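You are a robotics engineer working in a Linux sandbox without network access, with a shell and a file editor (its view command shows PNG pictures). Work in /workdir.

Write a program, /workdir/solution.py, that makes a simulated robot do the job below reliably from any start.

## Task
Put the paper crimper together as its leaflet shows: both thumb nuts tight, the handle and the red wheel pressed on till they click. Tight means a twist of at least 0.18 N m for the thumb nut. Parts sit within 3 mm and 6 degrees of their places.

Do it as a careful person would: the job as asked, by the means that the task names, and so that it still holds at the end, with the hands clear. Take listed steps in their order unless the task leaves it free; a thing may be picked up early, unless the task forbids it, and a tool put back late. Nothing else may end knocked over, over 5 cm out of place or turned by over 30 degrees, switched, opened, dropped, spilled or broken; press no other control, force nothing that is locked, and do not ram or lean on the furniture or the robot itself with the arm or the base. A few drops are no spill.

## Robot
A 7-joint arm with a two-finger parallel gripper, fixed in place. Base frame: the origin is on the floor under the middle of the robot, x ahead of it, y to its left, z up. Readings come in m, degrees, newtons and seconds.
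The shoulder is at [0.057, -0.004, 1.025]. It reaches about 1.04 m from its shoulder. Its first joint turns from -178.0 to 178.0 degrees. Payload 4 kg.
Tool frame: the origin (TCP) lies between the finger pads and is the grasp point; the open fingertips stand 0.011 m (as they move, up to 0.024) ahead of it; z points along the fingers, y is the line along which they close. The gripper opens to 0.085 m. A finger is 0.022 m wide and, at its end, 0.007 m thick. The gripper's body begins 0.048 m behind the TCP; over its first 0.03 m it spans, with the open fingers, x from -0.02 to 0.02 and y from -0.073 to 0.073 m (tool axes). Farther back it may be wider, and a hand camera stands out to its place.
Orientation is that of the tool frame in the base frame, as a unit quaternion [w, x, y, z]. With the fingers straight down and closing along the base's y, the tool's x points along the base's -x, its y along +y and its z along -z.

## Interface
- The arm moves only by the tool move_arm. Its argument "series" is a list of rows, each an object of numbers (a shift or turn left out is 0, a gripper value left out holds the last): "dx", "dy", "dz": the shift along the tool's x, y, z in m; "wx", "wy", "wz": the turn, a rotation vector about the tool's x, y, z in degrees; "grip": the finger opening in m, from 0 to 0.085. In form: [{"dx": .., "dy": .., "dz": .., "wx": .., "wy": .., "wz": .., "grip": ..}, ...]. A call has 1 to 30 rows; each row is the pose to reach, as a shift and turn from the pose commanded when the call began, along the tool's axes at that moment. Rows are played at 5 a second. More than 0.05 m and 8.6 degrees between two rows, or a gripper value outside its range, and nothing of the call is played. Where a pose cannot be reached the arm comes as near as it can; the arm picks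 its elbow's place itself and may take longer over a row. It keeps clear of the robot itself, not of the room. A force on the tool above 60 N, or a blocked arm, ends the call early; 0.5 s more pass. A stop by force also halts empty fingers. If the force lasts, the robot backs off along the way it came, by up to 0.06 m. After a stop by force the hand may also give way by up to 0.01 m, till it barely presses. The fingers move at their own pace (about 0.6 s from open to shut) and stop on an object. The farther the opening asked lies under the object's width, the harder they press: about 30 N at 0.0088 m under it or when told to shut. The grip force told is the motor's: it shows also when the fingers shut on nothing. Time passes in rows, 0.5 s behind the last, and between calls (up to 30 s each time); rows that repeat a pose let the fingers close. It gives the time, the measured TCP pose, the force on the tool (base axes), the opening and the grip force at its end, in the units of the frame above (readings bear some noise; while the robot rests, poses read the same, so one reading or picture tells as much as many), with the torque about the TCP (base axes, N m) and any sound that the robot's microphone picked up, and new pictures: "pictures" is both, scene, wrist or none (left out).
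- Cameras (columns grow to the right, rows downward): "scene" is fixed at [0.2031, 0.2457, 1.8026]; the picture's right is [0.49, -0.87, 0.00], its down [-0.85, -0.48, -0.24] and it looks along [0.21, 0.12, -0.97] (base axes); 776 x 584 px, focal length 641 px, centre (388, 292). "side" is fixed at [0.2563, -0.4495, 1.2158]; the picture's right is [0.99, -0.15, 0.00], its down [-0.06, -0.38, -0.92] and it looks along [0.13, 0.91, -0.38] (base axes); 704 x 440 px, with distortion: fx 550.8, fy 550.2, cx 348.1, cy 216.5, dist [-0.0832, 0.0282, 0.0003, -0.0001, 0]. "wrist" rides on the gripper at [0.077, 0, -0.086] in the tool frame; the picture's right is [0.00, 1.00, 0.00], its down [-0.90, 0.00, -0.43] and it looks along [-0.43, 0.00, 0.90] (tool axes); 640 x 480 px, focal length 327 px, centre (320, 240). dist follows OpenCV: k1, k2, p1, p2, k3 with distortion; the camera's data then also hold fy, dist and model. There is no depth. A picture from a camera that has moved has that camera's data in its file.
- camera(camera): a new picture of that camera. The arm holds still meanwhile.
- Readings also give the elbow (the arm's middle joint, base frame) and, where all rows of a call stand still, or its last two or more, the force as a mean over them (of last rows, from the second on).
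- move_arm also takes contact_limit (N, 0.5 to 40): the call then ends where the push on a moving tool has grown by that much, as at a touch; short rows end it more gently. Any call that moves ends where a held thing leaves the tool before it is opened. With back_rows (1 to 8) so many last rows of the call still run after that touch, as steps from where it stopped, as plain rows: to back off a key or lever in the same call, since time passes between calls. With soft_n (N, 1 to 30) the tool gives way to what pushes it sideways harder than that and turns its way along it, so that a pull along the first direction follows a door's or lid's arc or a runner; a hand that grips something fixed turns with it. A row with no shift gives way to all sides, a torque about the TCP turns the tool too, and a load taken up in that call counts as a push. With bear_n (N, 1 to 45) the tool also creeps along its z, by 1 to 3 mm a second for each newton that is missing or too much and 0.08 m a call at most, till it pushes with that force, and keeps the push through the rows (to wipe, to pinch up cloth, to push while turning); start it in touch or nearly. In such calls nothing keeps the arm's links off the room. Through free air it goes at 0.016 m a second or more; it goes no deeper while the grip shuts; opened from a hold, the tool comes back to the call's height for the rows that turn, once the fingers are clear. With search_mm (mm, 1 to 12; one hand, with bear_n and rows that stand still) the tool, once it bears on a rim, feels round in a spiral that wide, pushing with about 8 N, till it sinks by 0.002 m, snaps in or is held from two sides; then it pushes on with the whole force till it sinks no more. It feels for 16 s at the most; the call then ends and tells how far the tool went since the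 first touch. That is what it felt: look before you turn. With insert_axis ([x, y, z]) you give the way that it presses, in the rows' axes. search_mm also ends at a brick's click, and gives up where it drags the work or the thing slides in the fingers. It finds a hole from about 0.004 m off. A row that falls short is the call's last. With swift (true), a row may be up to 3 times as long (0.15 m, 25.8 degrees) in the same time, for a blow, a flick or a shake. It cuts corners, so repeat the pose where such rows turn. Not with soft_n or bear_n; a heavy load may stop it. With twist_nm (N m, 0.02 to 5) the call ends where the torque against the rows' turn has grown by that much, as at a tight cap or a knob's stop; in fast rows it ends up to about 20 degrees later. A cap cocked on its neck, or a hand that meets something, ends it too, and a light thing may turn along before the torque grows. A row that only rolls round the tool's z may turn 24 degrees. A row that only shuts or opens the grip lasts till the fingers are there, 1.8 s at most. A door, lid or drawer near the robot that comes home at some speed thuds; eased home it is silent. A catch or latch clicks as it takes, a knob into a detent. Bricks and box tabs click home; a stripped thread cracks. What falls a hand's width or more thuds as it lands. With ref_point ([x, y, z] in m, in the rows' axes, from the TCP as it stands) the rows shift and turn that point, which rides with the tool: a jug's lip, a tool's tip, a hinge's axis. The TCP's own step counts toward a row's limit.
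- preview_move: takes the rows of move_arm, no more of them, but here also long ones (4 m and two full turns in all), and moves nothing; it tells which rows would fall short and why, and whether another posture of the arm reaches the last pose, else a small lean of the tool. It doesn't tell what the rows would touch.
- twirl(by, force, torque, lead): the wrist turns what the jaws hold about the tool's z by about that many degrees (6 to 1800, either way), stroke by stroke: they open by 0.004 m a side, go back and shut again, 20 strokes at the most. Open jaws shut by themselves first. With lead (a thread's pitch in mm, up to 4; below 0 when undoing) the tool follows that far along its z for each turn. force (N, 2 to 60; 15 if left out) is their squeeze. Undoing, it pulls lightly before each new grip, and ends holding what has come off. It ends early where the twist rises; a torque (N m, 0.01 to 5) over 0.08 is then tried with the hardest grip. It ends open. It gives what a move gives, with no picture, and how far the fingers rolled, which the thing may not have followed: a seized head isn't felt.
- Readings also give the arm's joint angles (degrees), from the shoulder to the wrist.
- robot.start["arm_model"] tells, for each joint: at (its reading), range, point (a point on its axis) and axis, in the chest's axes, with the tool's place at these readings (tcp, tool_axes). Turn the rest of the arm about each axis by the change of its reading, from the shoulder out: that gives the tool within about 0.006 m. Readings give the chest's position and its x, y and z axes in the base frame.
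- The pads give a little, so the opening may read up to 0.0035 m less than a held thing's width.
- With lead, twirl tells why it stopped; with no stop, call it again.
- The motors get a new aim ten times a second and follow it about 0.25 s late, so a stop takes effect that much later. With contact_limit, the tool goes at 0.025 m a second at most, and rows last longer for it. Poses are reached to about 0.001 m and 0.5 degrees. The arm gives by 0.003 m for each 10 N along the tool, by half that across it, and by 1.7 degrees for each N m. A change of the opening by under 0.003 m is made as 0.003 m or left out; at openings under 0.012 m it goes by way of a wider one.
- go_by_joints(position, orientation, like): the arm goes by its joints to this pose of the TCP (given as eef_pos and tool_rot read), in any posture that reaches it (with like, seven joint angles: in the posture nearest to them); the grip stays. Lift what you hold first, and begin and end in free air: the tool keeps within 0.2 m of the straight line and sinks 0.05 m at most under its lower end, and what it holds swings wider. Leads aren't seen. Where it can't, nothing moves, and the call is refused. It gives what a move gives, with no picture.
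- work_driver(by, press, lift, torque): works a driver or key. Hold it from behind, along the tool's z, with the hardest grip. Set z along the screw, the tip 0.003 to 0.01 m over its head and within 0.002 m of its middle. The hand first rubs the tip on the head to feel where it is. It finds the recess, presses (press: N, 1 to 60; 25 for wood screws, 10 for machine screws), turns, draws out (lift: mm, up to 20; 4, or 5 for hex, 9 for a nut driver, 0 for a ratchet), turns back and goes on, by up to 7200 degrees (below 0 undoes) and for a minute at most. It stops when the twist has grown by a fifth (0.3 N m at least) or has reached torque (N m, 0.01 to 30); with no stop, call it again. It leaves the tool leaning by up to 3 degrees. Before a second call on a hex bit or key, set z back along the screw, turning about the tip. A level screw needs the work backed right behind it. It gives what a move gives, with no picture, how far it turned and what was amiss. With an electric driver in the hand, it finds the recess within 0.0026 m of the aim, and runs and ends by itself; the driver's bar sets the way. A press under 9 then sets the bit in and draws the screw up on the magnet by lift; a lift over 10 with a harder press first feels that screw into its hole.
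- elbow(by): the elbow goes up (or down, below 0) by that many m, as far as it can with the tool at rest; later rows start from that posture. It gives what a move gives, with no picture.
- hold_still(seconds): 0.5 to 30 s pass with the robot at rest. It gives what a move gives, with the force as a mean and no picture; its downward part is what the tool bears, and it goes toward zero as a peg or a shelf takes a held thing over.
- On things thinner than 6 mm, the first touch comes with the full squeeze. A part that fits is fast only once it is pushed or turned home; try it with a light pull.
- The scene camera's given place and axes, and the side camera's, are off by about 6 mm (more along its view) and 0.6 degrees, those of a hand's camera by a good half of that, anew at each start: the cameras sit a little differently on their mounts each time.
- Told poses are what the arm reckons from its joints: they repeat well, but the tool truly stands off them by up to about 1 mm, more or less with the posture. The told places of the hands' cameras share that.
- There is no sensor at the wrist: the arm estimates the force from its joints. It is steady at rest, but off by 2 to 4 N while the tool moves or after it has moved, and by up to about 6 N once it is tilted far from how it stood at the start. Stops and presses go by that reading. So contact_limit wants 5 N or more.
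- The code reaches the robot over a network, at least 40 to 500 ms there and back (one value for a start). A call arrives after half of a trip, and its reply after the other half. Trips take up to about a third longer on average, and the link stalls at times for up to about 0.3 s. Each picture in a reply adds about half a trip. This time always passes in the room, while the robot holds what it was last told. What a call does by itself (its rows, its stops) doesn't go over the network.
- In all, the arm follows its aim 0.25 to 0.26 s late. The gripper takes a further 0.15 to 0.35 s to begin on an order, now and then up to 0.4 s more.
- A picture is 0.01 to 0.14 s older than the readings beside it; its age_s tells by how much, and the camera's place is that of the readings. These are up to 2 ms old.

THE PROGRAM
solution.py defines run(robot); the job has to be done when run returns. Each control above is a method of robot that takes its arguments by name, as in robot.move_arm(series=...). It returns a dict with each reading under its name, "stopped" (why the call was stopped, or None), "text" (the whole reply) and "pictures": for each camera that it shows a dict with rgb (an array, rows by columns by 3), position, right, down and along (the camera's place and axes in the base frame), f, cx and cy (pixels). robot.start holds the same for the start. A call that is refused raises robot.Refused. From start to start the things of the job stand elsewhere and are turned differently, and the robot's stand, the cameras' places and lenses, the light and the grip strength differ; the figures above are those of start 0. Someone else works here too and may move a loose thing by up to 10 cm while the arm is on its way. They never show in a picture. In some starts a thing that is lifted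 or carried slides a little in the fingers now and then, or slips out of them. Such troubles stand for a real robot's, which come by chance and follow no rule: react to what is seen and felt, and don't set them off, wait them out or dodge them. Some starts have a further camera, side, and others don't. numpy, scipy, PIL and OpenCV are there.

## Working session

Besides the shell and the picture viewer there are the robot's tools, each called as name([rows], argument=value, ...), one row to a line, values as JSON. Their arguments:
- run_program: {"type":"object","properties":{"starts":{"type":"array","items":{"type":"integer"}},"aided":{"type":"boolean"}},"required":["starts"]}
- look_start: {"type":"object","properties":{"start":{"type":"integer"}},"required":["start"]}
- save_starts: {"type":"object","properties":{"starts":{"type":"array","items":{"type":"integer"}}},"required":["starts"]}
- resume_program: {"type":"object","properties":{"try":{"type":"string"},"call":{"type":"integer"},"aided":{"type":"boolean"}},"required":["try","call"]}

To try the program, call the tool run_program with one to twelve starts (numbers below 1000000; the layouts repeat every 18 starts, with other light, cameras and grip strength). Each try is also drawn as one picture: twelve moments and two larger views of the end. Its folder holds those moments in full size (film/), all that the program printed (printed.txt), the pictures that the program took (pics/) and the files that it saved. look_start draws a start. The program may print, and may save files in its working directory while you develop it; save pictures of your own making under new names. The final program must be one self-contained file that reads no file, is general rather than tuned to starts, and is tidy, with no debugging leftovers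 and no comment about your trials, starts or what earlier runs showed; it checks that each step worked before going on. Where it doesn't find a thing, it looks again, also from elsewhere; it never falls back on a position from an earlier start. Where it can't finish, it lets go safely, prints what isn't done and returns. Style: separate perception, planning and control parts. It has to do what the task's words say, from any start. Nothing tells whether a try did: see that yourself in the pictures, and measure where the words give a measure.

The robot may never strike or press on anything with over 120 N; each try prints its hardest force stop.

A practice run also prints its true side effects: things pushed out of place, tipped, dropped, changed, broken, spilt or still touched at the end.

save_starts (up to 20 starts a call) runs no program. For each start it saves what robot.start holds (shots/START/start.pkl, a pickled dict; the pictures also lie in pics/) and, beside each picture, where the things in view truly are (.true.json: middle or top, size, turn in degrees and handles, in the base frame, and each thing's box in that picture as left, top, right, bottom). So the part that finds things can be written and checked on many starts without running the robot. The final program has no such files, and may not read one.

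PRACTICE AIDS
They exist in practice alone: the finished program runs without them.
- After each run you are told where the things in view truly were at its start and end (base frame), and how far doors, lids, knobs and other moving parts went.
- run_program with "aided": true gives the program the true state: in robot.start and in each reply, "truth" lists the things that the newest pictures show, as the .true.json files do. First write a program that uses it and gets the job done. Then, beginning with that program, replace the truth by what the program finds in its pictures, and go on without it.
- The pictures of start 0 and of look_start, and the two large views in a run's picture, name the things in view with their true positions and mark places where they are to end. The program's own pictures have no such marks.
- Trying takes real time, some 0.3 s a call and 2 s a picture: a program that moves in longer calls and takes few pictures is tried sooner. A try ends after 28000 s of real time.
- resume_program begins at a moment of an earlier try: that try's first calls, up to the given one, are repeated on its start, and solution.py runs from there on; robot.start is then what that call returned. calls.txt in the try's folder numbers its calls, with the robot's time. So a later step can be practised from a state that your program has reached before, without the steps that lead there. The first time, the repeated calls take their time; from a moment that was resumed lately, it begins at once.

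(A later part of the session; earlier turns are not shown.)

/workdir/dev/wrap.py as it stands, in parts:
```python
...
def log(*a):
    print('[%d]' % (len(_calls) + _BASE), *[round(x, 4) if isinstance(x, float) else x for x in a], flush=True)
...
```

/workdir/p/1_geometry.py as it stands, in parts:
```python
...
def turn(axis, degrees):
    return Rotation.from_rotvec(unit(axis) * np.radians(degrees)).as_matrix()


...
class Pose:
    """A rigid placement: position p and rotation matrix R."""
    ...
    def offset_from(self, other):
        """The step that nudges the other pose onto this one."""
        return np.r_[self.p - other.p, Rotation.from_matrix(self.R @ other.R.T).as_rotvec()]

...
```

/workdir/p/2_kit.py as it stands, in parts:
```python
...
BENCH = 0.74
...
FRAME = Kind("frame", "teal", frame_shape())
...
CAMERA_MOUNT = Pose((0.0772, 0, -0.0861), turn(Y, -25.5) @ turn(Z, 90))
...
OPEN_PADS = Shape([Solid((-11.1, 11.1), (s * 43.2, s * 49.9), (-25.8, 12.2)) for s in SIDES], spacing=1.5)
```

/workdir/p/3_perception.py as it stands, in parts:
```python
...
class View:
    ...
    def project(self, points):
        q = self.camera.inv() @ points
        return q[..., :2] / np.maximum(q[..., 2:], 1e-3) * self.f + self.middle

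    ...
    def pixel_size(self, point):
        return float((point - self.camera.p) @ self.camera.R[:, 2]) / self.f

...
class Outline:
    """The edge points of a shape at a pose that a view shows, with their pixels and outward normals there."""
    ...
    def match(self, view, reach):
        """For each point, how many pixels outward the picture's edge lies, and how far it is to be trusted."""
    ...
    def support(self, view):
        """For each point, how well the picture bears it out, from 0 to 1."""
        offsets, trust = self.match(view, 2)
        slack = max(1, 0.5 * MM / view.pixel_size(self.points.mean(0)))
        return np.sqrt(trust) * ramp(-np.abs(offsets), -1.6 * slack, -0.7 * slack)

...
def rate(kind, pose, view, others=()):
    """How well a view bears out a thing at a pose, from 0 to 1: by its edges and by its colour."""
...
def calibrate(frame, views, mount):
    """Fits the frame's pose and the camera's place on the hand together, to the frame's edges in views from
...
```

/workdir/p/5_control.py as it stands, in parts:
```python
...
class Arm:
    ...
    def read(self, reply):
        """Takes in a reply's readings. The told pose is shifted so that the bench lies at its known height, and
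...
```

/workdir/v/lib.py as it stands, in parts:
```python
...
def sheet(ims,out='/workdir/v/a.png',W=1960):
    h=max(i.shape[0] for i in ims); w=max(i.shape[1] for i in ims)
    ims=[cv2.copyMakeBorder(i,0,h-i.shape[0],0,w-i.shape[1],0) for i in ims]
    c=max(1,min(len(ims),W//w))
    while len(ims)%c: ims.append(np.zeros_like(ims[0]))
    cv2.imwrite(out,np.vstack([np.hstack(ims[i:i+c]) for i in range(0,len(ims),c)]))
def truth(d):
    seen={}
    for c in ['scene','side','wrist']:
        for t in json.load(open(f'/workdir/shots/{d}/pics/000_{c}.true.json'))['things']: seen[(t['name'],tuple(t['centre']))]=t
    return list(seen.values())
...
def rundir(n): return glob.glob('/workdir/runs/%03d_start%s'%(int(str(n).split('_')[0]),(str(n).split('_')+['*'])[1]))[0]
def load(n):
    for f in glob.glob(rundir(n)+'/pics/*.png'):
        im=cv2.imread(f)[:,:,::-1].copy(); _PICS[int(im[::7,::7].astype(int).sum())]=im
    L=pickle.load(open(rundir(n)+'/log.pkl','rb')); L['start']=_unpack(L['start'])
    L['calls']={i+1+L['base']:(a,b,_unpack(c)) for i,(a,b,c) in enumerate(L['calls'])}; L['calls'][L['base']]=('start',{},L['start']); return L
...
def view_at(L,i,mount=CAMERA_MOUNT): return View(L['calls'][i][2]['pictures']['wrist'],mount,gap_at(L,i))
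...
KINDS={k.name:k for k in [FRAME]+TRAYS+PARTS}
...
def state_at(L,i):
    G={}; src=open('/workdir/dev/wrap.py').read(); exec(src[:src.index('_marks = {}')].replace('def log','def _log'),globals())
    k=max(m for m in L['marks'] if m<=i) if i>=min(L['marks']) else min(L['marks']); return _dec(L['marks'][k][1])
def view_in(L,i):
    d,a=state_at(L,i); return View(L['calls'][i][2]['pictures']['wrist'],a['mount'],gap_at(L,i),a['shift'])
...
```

View /workdir/v/a.png

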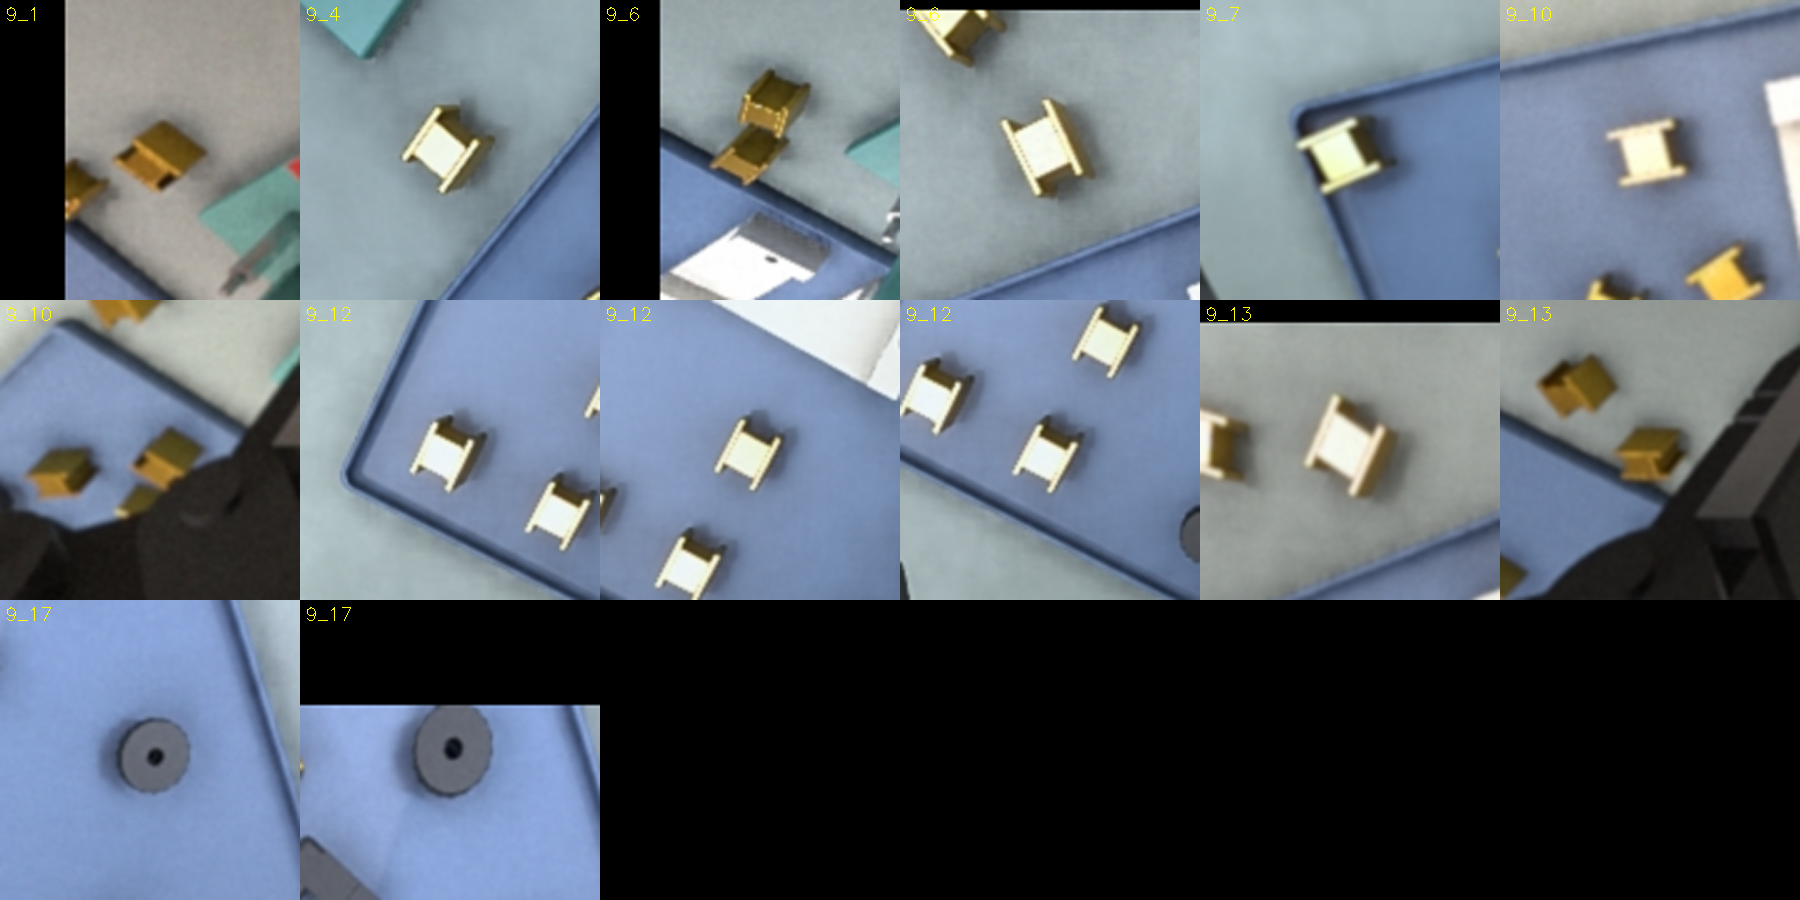

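```bash
cd /workdir && cat > v/lg.sh <<'E'
#!/bin/bash
# lg.sh run from to
d=$(ls -d /workdir/runs/$(printf %03d ${1%_*})_start${1#*_}); f=$d/log.txt; [ -f $f ] || f=$d/printed.txt
awk -v a=$2 -v b=$3 '{ if (match($0,/^\[[0-9]+\]/)) n=substr($0,2,RLENGTH-2)+0; if (n>=a && n<=b) print }' $f | grep -v -E "${4:- travel |  seen }" | sed 's/  */ /g; s/stopped in row/row/; s/; the commanded.*//; s/the force on the tool changed by as much as was asked/touch/' | cut -c1-170
E
chmod +x v/lg.sh; v/lg.sh 9_6 104 134; echo; v/lg.sh 9_13 70 82; echo; v/lg.sh 9_10 34 52
```

```text
[104] STOP move_arm row 10: touch
[104] enter 0.1115 [-2.5 -0.6 -1.6]
[104] entered 0.4543 [-0.44 0.06 0.11]
[105] twirl [203.12 534.31 888.84] 0.04 910.0 [ 1.4 -1. -1.3]
[106] twirl [202.62 534.01 887.84] 0.0391 720.0 [-0.1 0.4 -2.5]
[107] STOP twirl the twist at the wrist rose to the torque asked for
[107] twirl [202.92 534.31 888.14] 0.0391 541.0 [-0.3 0.1 -1.6]
[108] tight 0.699 0.8574
[109] seated 0.7898 1.6529 [-0.83 1.27 0.5 ]
[109] ===== right thumb nut 526.6 [67.9, 39.5, -13.3, 72.5, 9.4, 69.3, -29.0]
[109] grasp 1.3891 True lean 0.0177 0.1371 0.0263
[110] hover thumb nut [447.15 69.44 752.03] 0.8362 0.0016 0.0412
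[112] down [ 0.39 -0.05 0.29] [-0.14 -0.18 -0.05] 0.8545
[112] both [0.1 0.12 0.42]
[113] closed 0.0264 43.7 [ 0.4 -1.1 0. ]
[114] ===== right thumb nut held 539.7 [3.2, 31.4, -9.2, 114.2, 8.1, 34.9, 30.0]
[115] load thumb nut [-0.24 0.03 0.06] slide [-0.11 -0.03 0.14] [ 0.22 -0.24 -0. ] q [0.88 0.96 0.95]
[115] align [269. 495.31 739.91] -45.1573 0.8389 [ 0.45 0.67 -14.47] 0.5233 [ 0.4 -1. -1.7]
[116] load thumb nut [-0.24 0.03 0.06] slide [-0.12 -0.03 0.16] [ 0.21 -0.2 -0. ] q [0.88 0.94 0.94]
[116] align [268.61 495.06 739.6 ] -45.1489 0.9064 [-0.9 0.29 -0.78] 0.2136 [-1.9 -0.1 -2. ]
[117] enter 1.1753 [-1.8 -0.3 2. ]
[117] entered 1.3008 [ 0.28 -0.09 1.18]
[118] twirl [332.68 454.27 893.43] 0.0391 920.0 [ 0.1 0.9 -2.4]
[119] STOP twirl the grip shut on nothing
[119] twirl [332.58 455.47 896.13] 0.0 296.0 [-2.4 0.1 -2.3]
right thumb nut: the nut isn't between the fingers
[119] SETBACK [332.58 455.47 896.13]
[125] stray [332.7 455.88 858. ] 0.0
[127] askew [333.06 454.73 865.24] -5.0033 [-0.01 -0.02 1. ] 0.782
[127] ===== right thumb nut 691.3 [68.3, 33.3, 10.9, 81.8, -6.9, 65.5, -57.5]
[127] grasp 0.0147 True lean 1.2126 0.0318 0.0263
[128] hover thumb nut [333.08 454.97 865.15] 0.6889 0.0005 1.5115
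[130] down [-0.19 1.11 0.33] [-0.02 -0.09 0.27] 0.8448
[130] both [0.49 0.5 1.07]
[131] closed 0.0267 43.2 [-1.1 0.7 -0.3]
[132] STOP move_arm row 4: touch
right thumb nut: it is caught on something
[133] SETBACK [332.82 454.93 926.48]

[71] down [-0.28 -0.61 0.16] [ 0.21 -0.54 -0.01] 0.9409
[71] both [ 0.03 -0.57 -0.23]
[73] closed 0.0202 43.2 [-0.6 -0.9 0.8]
[74] ===== upper left bearing block held 249.2 [57.9, 32.9, 22.9, 113.8, -20.6, 37.3, -7.8]
[75] load bearing block [0.37 0.05 0.24] slide [-0.41 -0.33 0.54] [-0.43 2.71 -0.21] q [0.9 0.83 0.93]
[75] align [375.53 460.71 740.38] -44.9792 0.7049 [ 2.38 0.4 -15.33] 0.3738 [-0.6 -0.8 -0.7]
[76] load bearing block [0.37 0.05 0.24] slide [-0.32 -0.27 0.54] [-1. 3.06 -0.27] q [0.9 0.87 0.9 ]
[76] align [375.29 460.85 740.26] -44.8649 0.8169 [ 0.69 -0.36 0.48] 0.3311 [ 1.3 -1.3 0.2]
[77] enter 1.3143 [-0.6 -0.5 3.8]
[77] entered 1.4245 [-0.33 0.26 1.32]
[78] seated 0.7959 7.4773 [0.04 0.66 6.93]
[80] seated 0.8117 4.0636 [ 0.04 -0.41 3.44]
[80] seated 0.8115 7.5204 [ 0.16 -0.23 6.9 ]
upper left bearing block: it doesn't sit right
[80] SETBACK [306.06 513.16 955.19]

[34] seated 0.9185 0.6552 [ 0.41 0.34 -0.05]
[34] ===== lower left bearing block 117.8 [79.8, 32.6, 22.5, 103.3, -15.2, 32.2, -4.8]
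[34] grasp 1.4015 True lean 0.07 0.0709 0.0196
[35] hover bearing block [494.99 238.68 754.06] 0.8733 0.0008 0.9162
[37] down [0.49 0.1 0.39] [ 0.09 -0.23 -0.15] 0.9072
[37] both [-0.05 -0.43 -0.55]
[38] closed 0.0199 37.7 [-0.3 -0.3 1. ]
[39] ===== lower left bearing block held 132.4 [39.0, 40.5, 16.8, 94.9, -15.2, 46.7, 46.1]
[40] load bearing block [-1.11 0.02 0.7 ] slide [-0.01 -0.11 -0.22] [ 0.32 0.11 -0.76] q [0.86 0.93 0.93]
[40] align [375.85 461.7 740.29] -44.1293 0.7215 [ 1.3 -0.32 -14.83] 0.222 [-0.2 -1.1 -0.2]
[41] load bearing block [-1.11 0.02 0.7 ] slide [-0.21 -0.16 0.18] [-0.83 0.66 -1.13] q [0.86 0.89 0.89]
[41] align [375.55 461.91 740.6 ] -44.1314 0.7512 [-0.6 0.16 0.43] 0.332 [-0.8 -1.5 0.1]
[42] STOP move_arm row 9: touch
[42] enter 49.6681 [-2.6 -1.6 1.5]
[43] STOP move_arm row 3: it sank and bears again, or is held from two sides
[43] grope [-0.0009, -0.0008, -0.055] [ 0. -2.5 2. ]
[43] entered 5.7748 [-1.63 -0.93 -5.33]
[44] load bearing block [-1.11 0.02 0.7 ] slide [ 0.2 -0.18 -0.45] [-0.66 0.27 -1.07] q [0.86 0.91 0.88]
[44] align [375.7 461.81 740.54] -44.0926 0.7794 [ 1.08 1.08 -6.99] 0.811 [-0.4 -1.4 -1. ]
[45] load bearing block [-1.11 0.02 0.7 ] slide [ 0.54 -0.27 -0.85] [-0.54 0.34 -0.84] q [0.86 0.87 0.88]
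[45] align [375.7 461.77 740.29] -44.1616 0.7718 [ 0.66 -0.11 0.31] 0.1506 [-0.4 -0.7 -0.3]
[46] STOP move_arm row 9: touch
[46] enter 49.1922 [-2.2 -3. 1.7]
[47] STOP move_arm row 3: it sank and bears again, or is held from two sides
[47] grope [-0.0009, -0.0008, -0.0551] [-1.1 -1.5 1.1]
[47] entered 5.5591 [-1.09 -1.31 -5.21]
[48] load bearing block [-1.11 0.02 0.7 ] slide [ 0.08 -0.19 -0.27] [-0.33 0.28 -1.17] q [0.86 0.89 0.88]
[48] align [375.65 461.7 740.24] -44.1108 0.7739 [ 1.63 0.83 -6.51] 0.6585 [-0.6 -1.1 -0.3]
[49] load bearing block [-1.11 0.02 0.7 ] slide [ 0.24 -0.23 -0.39] [-0.65 0.48 -0.89] q [0.86 0.88 0.9 ]
[49] align [375.63 461.7 740.33] -44.21 0.7852 [-0.39 0.14 -0.33] 0.3422 [-0.1 -1. -0.1]
[50] STOP move_arm row 8: touch
[50] enter 49.127 [-1.7 -1.6 2.5]
[51] STOP move_arm row 3: it sank and bears again, or is held from two sides
[51] grope [-0.0005, -0.001, -0.0548] [-1.2 -1.9 2.6]
[51] entered 6.0998 [-1.6 -1.3 -5.57]
lower left bearing block: it doesn't go in
[52] SETBACK [322.17 512.9 892.62]
```

```bash
cd /workdir && cat > v/tr.py <<'E'
"tr.py run name from to: truth of a kind over calls"
exec(open('/workdir/v/lib.py').read())
L=pickle.load(open(rundir(sys.argv[1])+'/log.pkl','rb')); last=None
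for i,(nm,kw,r) in enumerate(L['calls'],1+L['base']):
    if int(sys.argv[3])<=i<=int(sys.argv[4]) and not isinstance(r,str):
        s=' | '.join('%s y%d t%d z%s'%((np.array(t['centre'])*1e3).round().astype(int),t['yaw'],t['tilt'],(np.array(t['foot_top_z'])*1e3).round().astype(int)) for t in r.get('truth',[]) if sys.argv[2] in t['name']) if r.get('pictures') else None
        if s and s!=last: print(i,s); last=s
E
python3 v/tr.py 9_13 block 76 82; echo; v/lg.sh 9_15 26 31;  v/lg.sh 9_15 86 123; python3 v/tr.py 9_15 block 90 116
```

```text
76 [406 293 750] y177 t0 z[740 760] | [322 512 862] y-45 t1 z[852 873] | [322 512 800] y-45 t0 z[790 810] | [427 408 800] y-45 t0 z[790 810]
78 [406 293 750] y177 t0 z[740 760] | [322 512 843] y-45 t2 z[832 854] | [322 512 800] y-45 t0 z[790 810] | [427 408 800] y-45 t0 z[790 810]

[26] hover feed table [534.07 318. 753.13] 0.8557 0.001 0.1196
[28] down [0.58 1. 0.51] [ 0.09 0.22 -0.12] 0.9835
[28] both [ 0.04 0.09 -0.03]
[29] closed 0.0141 29.9 [ 0.7 1.9 -0.1]
[30] STOP move_arm row 8: the held thing left the tool
front feed table: the feed table left the fingers
[30] SETBACK [574.04 286.8 812.38]
[86] seated 0.8332 1.117 [0.08 0.62 0.09]
[86] ===== upper right bearing block 306.4 [66.5, 38.8, -5.1, 76.8, 3.5, 64.4, -27.4]
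[86] grasp 1.6418 True lean 0.0173 0.0599 0.0196
[87] hover bearing block [383.85 252.45 754. ] 0.9346 0.0006 0.4439
[89] down [ 0.34 0.34 -0.03] [-0.22 -0.57 -0.07] 0.8905
[89] both [-0.14 0.72 1.83]
[91] closed 0.0205 29.3 [-0.4 -1.4 -0.5]
[92] STOP move_arm row 7: the held thing left the tool
upper right bearing block: the bearing block left the fingers
[92] SETBACK [384.84 253.27 810.76]
[98] stray [367.24 242.35 756. ] 165.0
[100] askew [367.93 239.48 755.3 ] 165.1172 [-0.06 1. 0.02] 0.6126
[100] ===== upper right bearing block 360.0 [15.8, 29.8, -24.5, 116.3, 19.4, 37.7, 44.9]
upper right bearing block: it can't be gripped
[100] SETBACK [372.27 211.02 834.74]
[106] stray [367.77 242.1 756. ] 165.0
[108] askew [367.27 239.78 759.39] 74.8029 [0.01 0.99 0.14] 0.6239
[108] ===== upper right bearing block 431.8 [12.6, 30.7, -29.5, 116.3, 24.1, 38.7, 40.3]
[108] grasp 7.0418 True lean 52.0781 29.9388 0.0196
[109] hover bearing block [367.22 239.75 759.5 ] 0.5859 0.0002 0.5811
[111] down [ 0.11 0.05 -0.16] [ 0.84 -0.05 -0.06] 0.4853
[111] both [ 0.33 0.04 -1.81]
[113] closed 0.0258 30.1 [-0.1 -1. -1.7]
upper right bearing block: the grip missed it
[114] SETBACK [386.3 234.38 772.98]
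[120] stray [367.17 239.79 759. ] 165.0
[122] askew [367.88 240.88 762.68] -92.1394 [-0.98 0.18 -0.04] 0.6067
[122] ===== upper right bearing block 507.4 [6.6, 32.5, -38.1, 116.0, 30.5, 41.3, 33.9]
[122] grasp 10.6179 False lean 58.279 30.0 0.0258
upper right bearing block: it isn't where it was
[123] SETBACK [387.06 238.43 843.88]
91 [384 253 754] y1 t0 z[744 764] | [252 512 800] y135 t0 z[790 810] | [356 407 800] y-45 t0 z[790 810] | [252 512 836] y-45 t0 z[826 847]
94 [368 241 754] y128 t90 z[744 764] | [252 512 800] y135 t0 z[790 810] | [356 407 800] y-45 t0 z[790 810] | [252 512 836] y-45 t0 z[826 847]
113 [367 239 754] y8 t90 z[744 764] | [252 512 800] y135 t0 z[790 810] | [356 407 800] y-45 t0 z[790 810] | [252 512 836] y-45 t0 z[826 847]
116 [367 239 754] y-159 t90 z[744 764] | [252 512 800] y135 t0 z[790 810] | [356 407 800] y-45 t0 z[790 810] | [252 512 836] y-45 t0 z[826 847]
```

```bash
cd /workdir && v/lg.sh 9_17 30 66 ' travel |  seen [^b]|seen bridge|load|align'; echo; v/lg.sh 9_16 68 125 ' travel |  seen |load|align|stray'
```

```text
[30] closed 0.0141 34.2 [-0.4 2.2 0.1]
[31] ===== front feed table held 113.6 [29.6, 57.5, 31.1, 60.7, -28.3, 68.5, -138.5]
[34] enter 0.5024 [-0.3 2.3 2.6]
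[34] entered 0.7016 [0.18 0.3 0.5 ]
[35] seated 0.9729 0.857 [0.33 0.4 0.43]
[35] ===== lower left bearing block 127.0 [43.6, 31.7, -12.2, 100.8, 9.0, 48.8, -15.1]
[35] grasp 1.3712 True lean 0.0143 0.1434 0.0196
lower left bearing block: it isn't where it was
[36] SETBACK [504.3 118.31 847.05]
[40] seen bearing block [637.73 -8.71 753.97] 51 [0. 0. 1.] 0.99
[40] seen bearing block [650.9 124.35 753.99] 141 [ 0. -0. 1.] 0.89
[40] seen bearing block [384.75 181.98 749.98] 157 [ 0. -0. 1.] 0.82
[40] seen bearing block [504.44 118.68 753.99] 119 [-0. -0. 1.] 0.74
[42] stray [505.19 118.08 759. ] 120.0
[44] askew [505.28 117.99 753.3 ] 120.0934 [-0.07 0.99 -0.12] 0.8282
[44] ===== lower left bearing block 170.8 [27.9, 33.5, 14.0, 103.8, -10.7, 44.1, -53.8]
[44] grasp 14.307 False lean 7.8456 0.0 0.0196
lower left bearing block: it isn't where it was
[45] SETBACK [506.82 120.06 844.35]
[49] seen bearing block [637.78 -8.39 753.97] 51 [ 0. -0. 1.] 1.0
[49] seen bearing block [650.87 124.58 754. ] 141 [ 0. -0. 1.] 0.89
[49] seen bearing block [384.46 182.29 749.97] 157 [0. 0. 1.] 0.88
[49] seen bearing block [504.49 118.98 754.01] 119 [ 0. -0. 1.] 0.66
[51] stray [504.65 117.98 759. ] 120.0
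[53] askew [504.54 119.49 752.97] 118.3014 [ 0.13 0.99 -0.12] 0.8138
[53] ===== lower left bearing block 229.2 [28.9, 33.3, 15.8, 104.6, -12.6, 43.5, -51.5]
[53] grasp 14.7148 False lean 9.899 0.0 0.0196
[54] hover bearing block [504.99 119.07 755.07] 0.5794 0.0024 4.0086
[56] down [ 0.81 -0.12 0.69] [ 1.71 -2.76 -0.01] 0.0
lower left bearing block: it isn't between the fingers
[56] SETBACK [509.37 119.33 778.48]
[60] seen bearing block [637.73 -8.35 754.05] 51 [-0. -0. 1.] 0.98
[60] seen bearing block [384.33 182.37 750.02] 157 [0. 0. 1.] 0.85
[60] seen bearing block [651.03 124.23 754.02] 141 [0. 0. 1.] 0.81
[60] seen bearing block [521.98 166.87 754.02] 130 [ 0. -0. 1.] 0.6
[62] stray [521.79 165.25 759. ] 135.0
[64] askew [519.65 165.26 753.09] 130.0854 [0.09 1. 0.03] 0.7292
[64] ===== lower left bearing block 294.8 [4.0, 38.0, -19.1, 97.1, 15.9, 47.7, 49.6]
[64] grasp 13.9092 False lean 5.4563 0.0 0.0196
lower left bearing block: it isn't where it was
[65] SETBACK [520.23 162.89 844.45]

[70] enter -0.001 [ 0.3 -1. 3.1]
[70] entered 0.4844 [-0.23 0.32 -0. ]
[71] seated 0.9815 1.4518 [-0.33 0.58 1.14]
[71] ===== lower left bearing block 287.8 [52.6, 38.3, -27.5, 91.9, 20.4, 55.4, -42.5]
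[71] grasp 2.3334 True lean 0.0259 0.1254 0.0196
[72] hover bearing block [275.93 304.26 750.04] 0.8194 0.0027 0.0778
[74] down [ 0.4 -0.23 0.2 ] [-0.43 0.17 0.02] 0.0
lower left bearing block: it isn't between the fingers
[74] SETBACK [276.33 304.01 773.23]
[82] askew [178.06 305.05 751.12] 114.8794 [ 0.08 1. -0.05] 0.7
[82] ===== lower left bearing block 337.8 [66.9, 22.9, -8.2, 128.6, 6.8, 28.9, -71.8]
[82] grasp 5.0144 False lean 0.0206 0.0 0.0258
[83] hover bearing block [480.71 134.23 753.95] 0.9405 0.001 0.1434
[85] down [-0.74 -0.62 -0.3 ] [-0.79 0.01 -0.32] 0.9101
[85] both [-0.16 0.25 0.09]
[86] closed 0.0259 37.7 [ 0.8 -0.5 -0.7]
[87] ===== lower left bearing block held 381.7 [3.2, 36.2, -21.5, 104.6, 19.1, 42.6, 21.3]
[90] grasp 1.387 True lean 0.0799 0.0072 0.0196
lower left bearing block: it isn't where it was
[91] SETBACK [476.37 257.27 846.04]
[99] askew [176.95 303.83 752.15] 114.2254 [ 0. -0.01 1. ] 0.643
[99] ===== lower left bearing block 452.1 [72.3, 22.4, -1.4, 129.1, 1.4, 28.4, -66.3]
[99] grasp 2.9121 True lean 0.6429 0.0352 0.0196
[100] hover bearing block [176.63 303.85 749.34] 0.7409 0.0028 3.9836
[102] down [0.73 0.45 0.19] [-0.53 -0.41 -0.06] 0.8979
[102] both [-0.48 0.17 0.67]
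[104] closed 0.0205 37.6 [ 1. -0.3 0.2]
[105] ===== lower left bearing block held 479.9 [65.8, 26.0, -5.8, 126.3, 8.1, 28.7, -51.9]
[106] STOP move_arm row 8: the held thing left the tool
[106] ! heard: thud
lower left bearing block: the bearing block left the fingers
[106] SETBACK [227.43 442.67 907.25]
[114] askew [251.52 342.06 751.85] 37.3187 [-0.13 -0. 0.99] 0.5857
[114] ===== lower left bearing block 523.5 [70.2, 27.9, 8.0, 116.7, -6.4, 35.6, -57.8]
[114] grasp 6.6611 False lean 7.5301 0.0 0.0258
[116] hover bearing block [251.79 341.56 749.84] 0.4862 0.0023 3.0639
[118] down [-0.13 -0.53 -0.3 ] [ 0.57 -0.23 -0.22] 0.5866
[118] both [ 0.58 0.2 -0.83]
[119] closed 0.0259 38.0 [ 1. -0.3 -0.3]
[120] ===== lower left bearing block held 564.7 [24.3, 47.9, -51.3, 106.0, 37.1, 53.8, 123.9]
[121] STOP move_arm row 4: the held thing left the tool
lower left bearing block: the bearing block left the fingers
[121] SETBACK [266.3 337.63 856.8 ]
```

```bash
cd /workdir && cat > v/t8.py <<'E'
"t8.py run:call:x,y,z ... crops round a point (mm)"
exec(open('/workdir/v/lib.py').read())
ims=[];LL={}
for a in sys.argv[1:]:
    n,cs,p=a.split(':'); L=LL[n]=LL.get(n) or load(n); p=np.array(p.split(','),float)*1e-3
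    for i in map(int,cs.split(',')):
        v=view_in(L,i); x,y=v.project(p).astype(int); r=int(float(os.environ.get('R',.028))/v.pixel_size(p))
        im=cv2.copyMakeBorder(L['calls'][i][2]['pictures']['wrist']['rgb'][:,:,::-1],r+200,r+200,r+200,r+200,0)
        c=cv2.resize(im[y+200:y+200+2*r,x+200:x+200+2*r],(320,320),interpolation=cv2.INTER_CUBIC); cv2.putText(c,'%s %d'%(n,i),(5,20),0,.6,(0,255,255)); ims.append(c)
sheet(ims)
E
python3 v/t8.py 9_15:96,99,100,107,108,109:368,241,754 9_17:36,43,44,45,54,56:504,118,754 9_16:81,82,98,99,100,102:177,304,750 9_16:91:476,257,754 9_16:113,114,116,118:252,342,750 9_13:78:322,512,843
```

```text
(no output)
```

View /workdir/v/a.png

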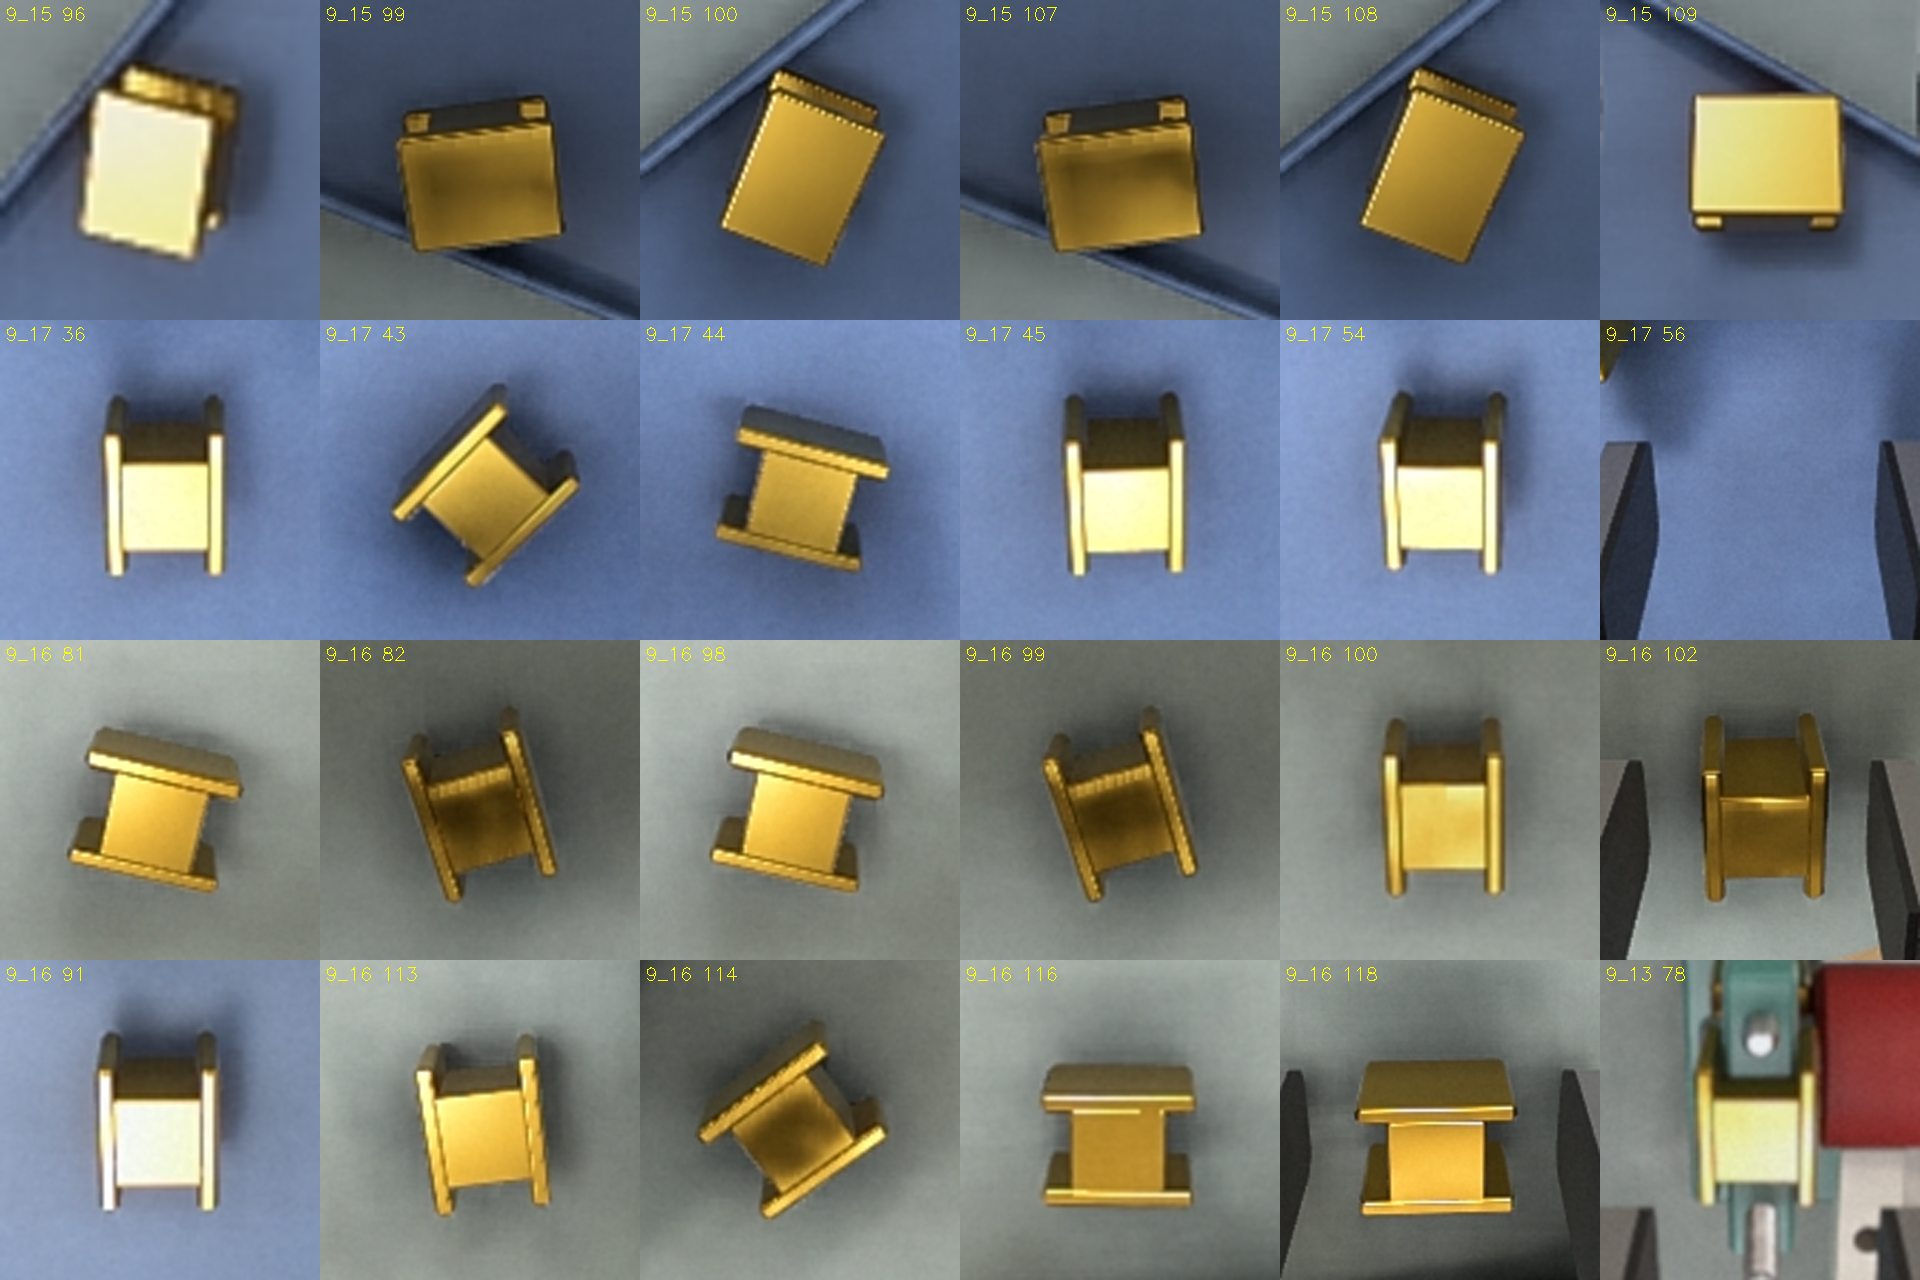

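```bash
cd /workdir
python3 - <<'E'
exec(open('/workdir/v/lib.py').read())
import collections
S=collections.defaultdict(set)
for d in list(range(18))+list(range(100,120)):
    for t in truth(d): S[t['name']].add(tuple(t.get('size',[])))
for k,v in S.items():
    if k in KINDS or 'leaf' in k: print(k,sorted(v)[:8],len(v))
print([k for k in S])
E
cat > v/t6.py <<'E'
exec(open('/workdir/v/lib.py').read())
for n in sys.argv[1:]:
    L=load(n); m=min(L['marks']); old=state_at(L,m)[0]['scene']
    idx=[i for i in range(1,m+1) if 'wrist' in (L['calls'][i][2].get('pictures') or {})]
    T=[t for i in idx for t in L['calls'][i][2]['truth'] if t['name']=='crimper frame'][0]; true=Pose(T['centre'][:2]+[BENCH],turn(Z,T['yaw']))
    for sel in (idx[-5:-2],idx[-5:]):
        views=[view_at(L,i) for i in sel]
        p,mo=calibrate(true,views,CAMERA_MOUNT)
        print(n,len(sel),(p.p-true.p)*1e3,round(p.yaw-true.yaw,2),mo.offset_from(CAMERA_MOUNT)*1e3,np.array([rate(FRAME,p,v) for v in views]), np.array([Outline(OPEN_PADS,v.tool,v,hidden_by_hand=False).support(v).mean() for v in views]))
E
python3 v/t6.py 9_1 9_2 9_4 9_6 9_7 9_8 9_10 9_12 9_13 9_15 9_16 9_17
```

```text
fluted roller [(0.035, 0.035, 0.19)] 1
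rubber roller [(0.035, 0.035, 0.17)] 1
bridge plate [(0.166, 0.054, 0.017)] 1
feed table [(0.114, 0.046, 0.018)] 1
bearing block [(0.02, 0.026, 0.02)] 1
thumb nut [(0.027, 0.027, 0.016)] 1
carrying handle [(0.07, 0.014, 0.036)] 1
turning wheel [(0.048, 0.048, 0.026)] 1
fittings tray [(0.28, 0.29, 0.012)] 1
roller tray [(0.25, 0.27, 0.023)] 1
crimper leaflet [(0.42, 0.193, 0.265)] 1
['fluted roller', 'rubber roller', 'bridge plate', 'feed table', 'bearing block', 'thumb nut', 'carrying handle', 'turning wheel', 'fittings tray', 'crimper frame', 'roller tray', 'crimper leaflet', 'folded cream t-shirt']
9_1 3 [-1.13  0.53 -0.36] 0.05 [ 1.13  0.72  1.14 -0.08  0.58  1.77] [0.86 0.86 0.84] [0.77 0.74 0.8 ]
9_1 5 [-1.08  0.52 -0.  ] 0.03 [ 1.09  0.9   1.01 -0.53  0.77  3.78] [0.88 0.86 0.83 0.78 0.  ] [0.77 0.75 0.81 0.74 0.78]
9_2 3 [-0.61 -0.57  0.1 ] 0.05 [-1.04 -2.65 -4.22  2.77 -2.9   5.55] [0.86 0.87 0.87] [0.71 0.68 0.73]
9_2 5 [-0.58 -0.54  0.14] 0.11 [-1.04 -2.71 -4.23  2.55 -2.82  5.08] [0.85 0.87 0.87 0.   0.81] [0.71 0.68 0.73 0.72 0.73]
9_4 3 [-0.05  0.22  0.9 ] -0.09 [ 1.84 -2.7   3.24 -2.98  2.26  1.45] [0.89 0.89 0.89] [0.83 0.79 0.83]
9_4 5 [-0.05  0.31  1.11] 0.13 [ 1.85 -3.    3.28 -3.69  1.8  -1.11] [0.89 0.91 0.9  0.96 0.9 ] [0.83 0.79 0.83 0.82 0.83]
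9_6 3 [-0.79 -0.31  1.61] -0.17 [-1.56 -0.56  4.53  1.14  3.19 -0.99] [0.88 0.88 0.9 ] [0.53 0.54 0.54]
9_6 5 [-0.72 -0.26 -0.01] -0.1 [-1.6  -0.73  6.49  1.03  3.59 -2.48] [0.88 0.89 0.91 0.92 0.  ] [0.84 0.82 0.83 0.9  0.91]
9_7 3 [-1.24 -0.42 -0.17] -0.0 [ 1.06 -2.02  0.46  6.78 -5.25 -1.67] [0.83 0.87 0.88] [0.7  0.68 0.7 ]
9_7 5 [-1.19 -0.41  0.09] 0.01 [ 1.05 -2.04  0.46  6.64 -5.19 -1.83] [0.83 0.87 0.88 0.   0.85] [0.7  0.68 0.7  0.76 0.81]
9_8 3 [0.65 0.01 0.99] 0.5 [-4.25 -3.98  5.5  -5.15 -7.6  -8.1 ] [0.86 0.89 0.87] [0.54 0.43 0.53]
9_8 5 [0.51 0.02 0.25] -0.02 [ -2.92  -2.     6.79  -1.14 -11.92   2.57] [0.87 0.89 0.87 0.9  0.  ] [0.78 0.76 0.78 0.84 0.81]
9_10 3 [-0.05  0.65  0.11] 1.0 [  1.78   0.71  -0.9   -4.14   1.27 -15.55] [0.8  0.86 0.81] [0.53 0.46 0.51]
9_10 5 [-0.    0.66 -0.69] 0.11 [ 2.39  2.93  0.19 -1.75 -1.06  2.32] [0.82 0.86 0.79 0.   0.83] [0.59 0.54 0.54 0.54 0.58]
9_12 3 [-0.37  0.56  0.  ] -0.04 [ 4.72  1.54 -1.13  2.05 -5.03  3.56] [0.87 0.92 0.91] [0.76 0.71 0.77]
9_12 5 [-0.36  0.53 -0.04] 0.02 [ 4.69  1.44 -1.15  1.75 -4.67  2.79] [0.88 0.92 0.92 0.92 0.9 ] [0.76 0.71 0.77 0.79 0.71]
9_13 3 [-0.12  0.85  2.92] 0.0 [-3.25  0.32  4.52  1.18 -8.08  0.84] [0.83 0.86 0.87] [0.46 0.49 0.49]
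9_13 5 [-0.09  0.84  2.41] 0.13 [-3.27  0.04  5.14  0.78 -7.91 -1.55] [0.83 0.86 0.87 0.   0.82] [0.46 0.5  0.48 0.47 0.51]
9_15 3 [-0.13  0.08  0.21] 0.06 [ 1.41  0.79 -3.42  6.87  9.24  8.89] [0.91 0.88 0.86] [0.49 0.45 0.43]
9_15 5 [-0.19  0.17  0.31] -0.02 [ 4.55  0.82 -2.68  7.04 -0.33  8.83] [0.91 0.85 0.87 0.93 0.93] [0.8  0.72 0.76 0.79 0.79]
9_16 3 [0.55 0.01 1.79] 0.65 [ -5.09   1.62   4.27  -5.21   3.29 -10.73] [0.85 0.9  0.92] [0.51 0.47 0.56]
9_16 5 [0.75 0.06 1.5 ] -0.03 [-5.2   2.89  4.5  -3.78  3.66  1.9 ] [0.86 0.9  0.91 0.   0.88] [0.52 0.48 0.57 0.46 0.48]
9_17 3 [1.01 0.09 0.87] -0.19 [-2.93  4.38  2.8   1.89  3.11  8.89] [0.9  0.87 0.91] [0.51 0.55 0.6 ]
9_17 5 [1.09 0.11 0.01] -0.04 [-1.53  3.04  3.96 -1.7  -1.11  4.75] [0.9  0.87 0.89 0.   0.88] [0.8  0.8  0.87 0.8  0.82]
```

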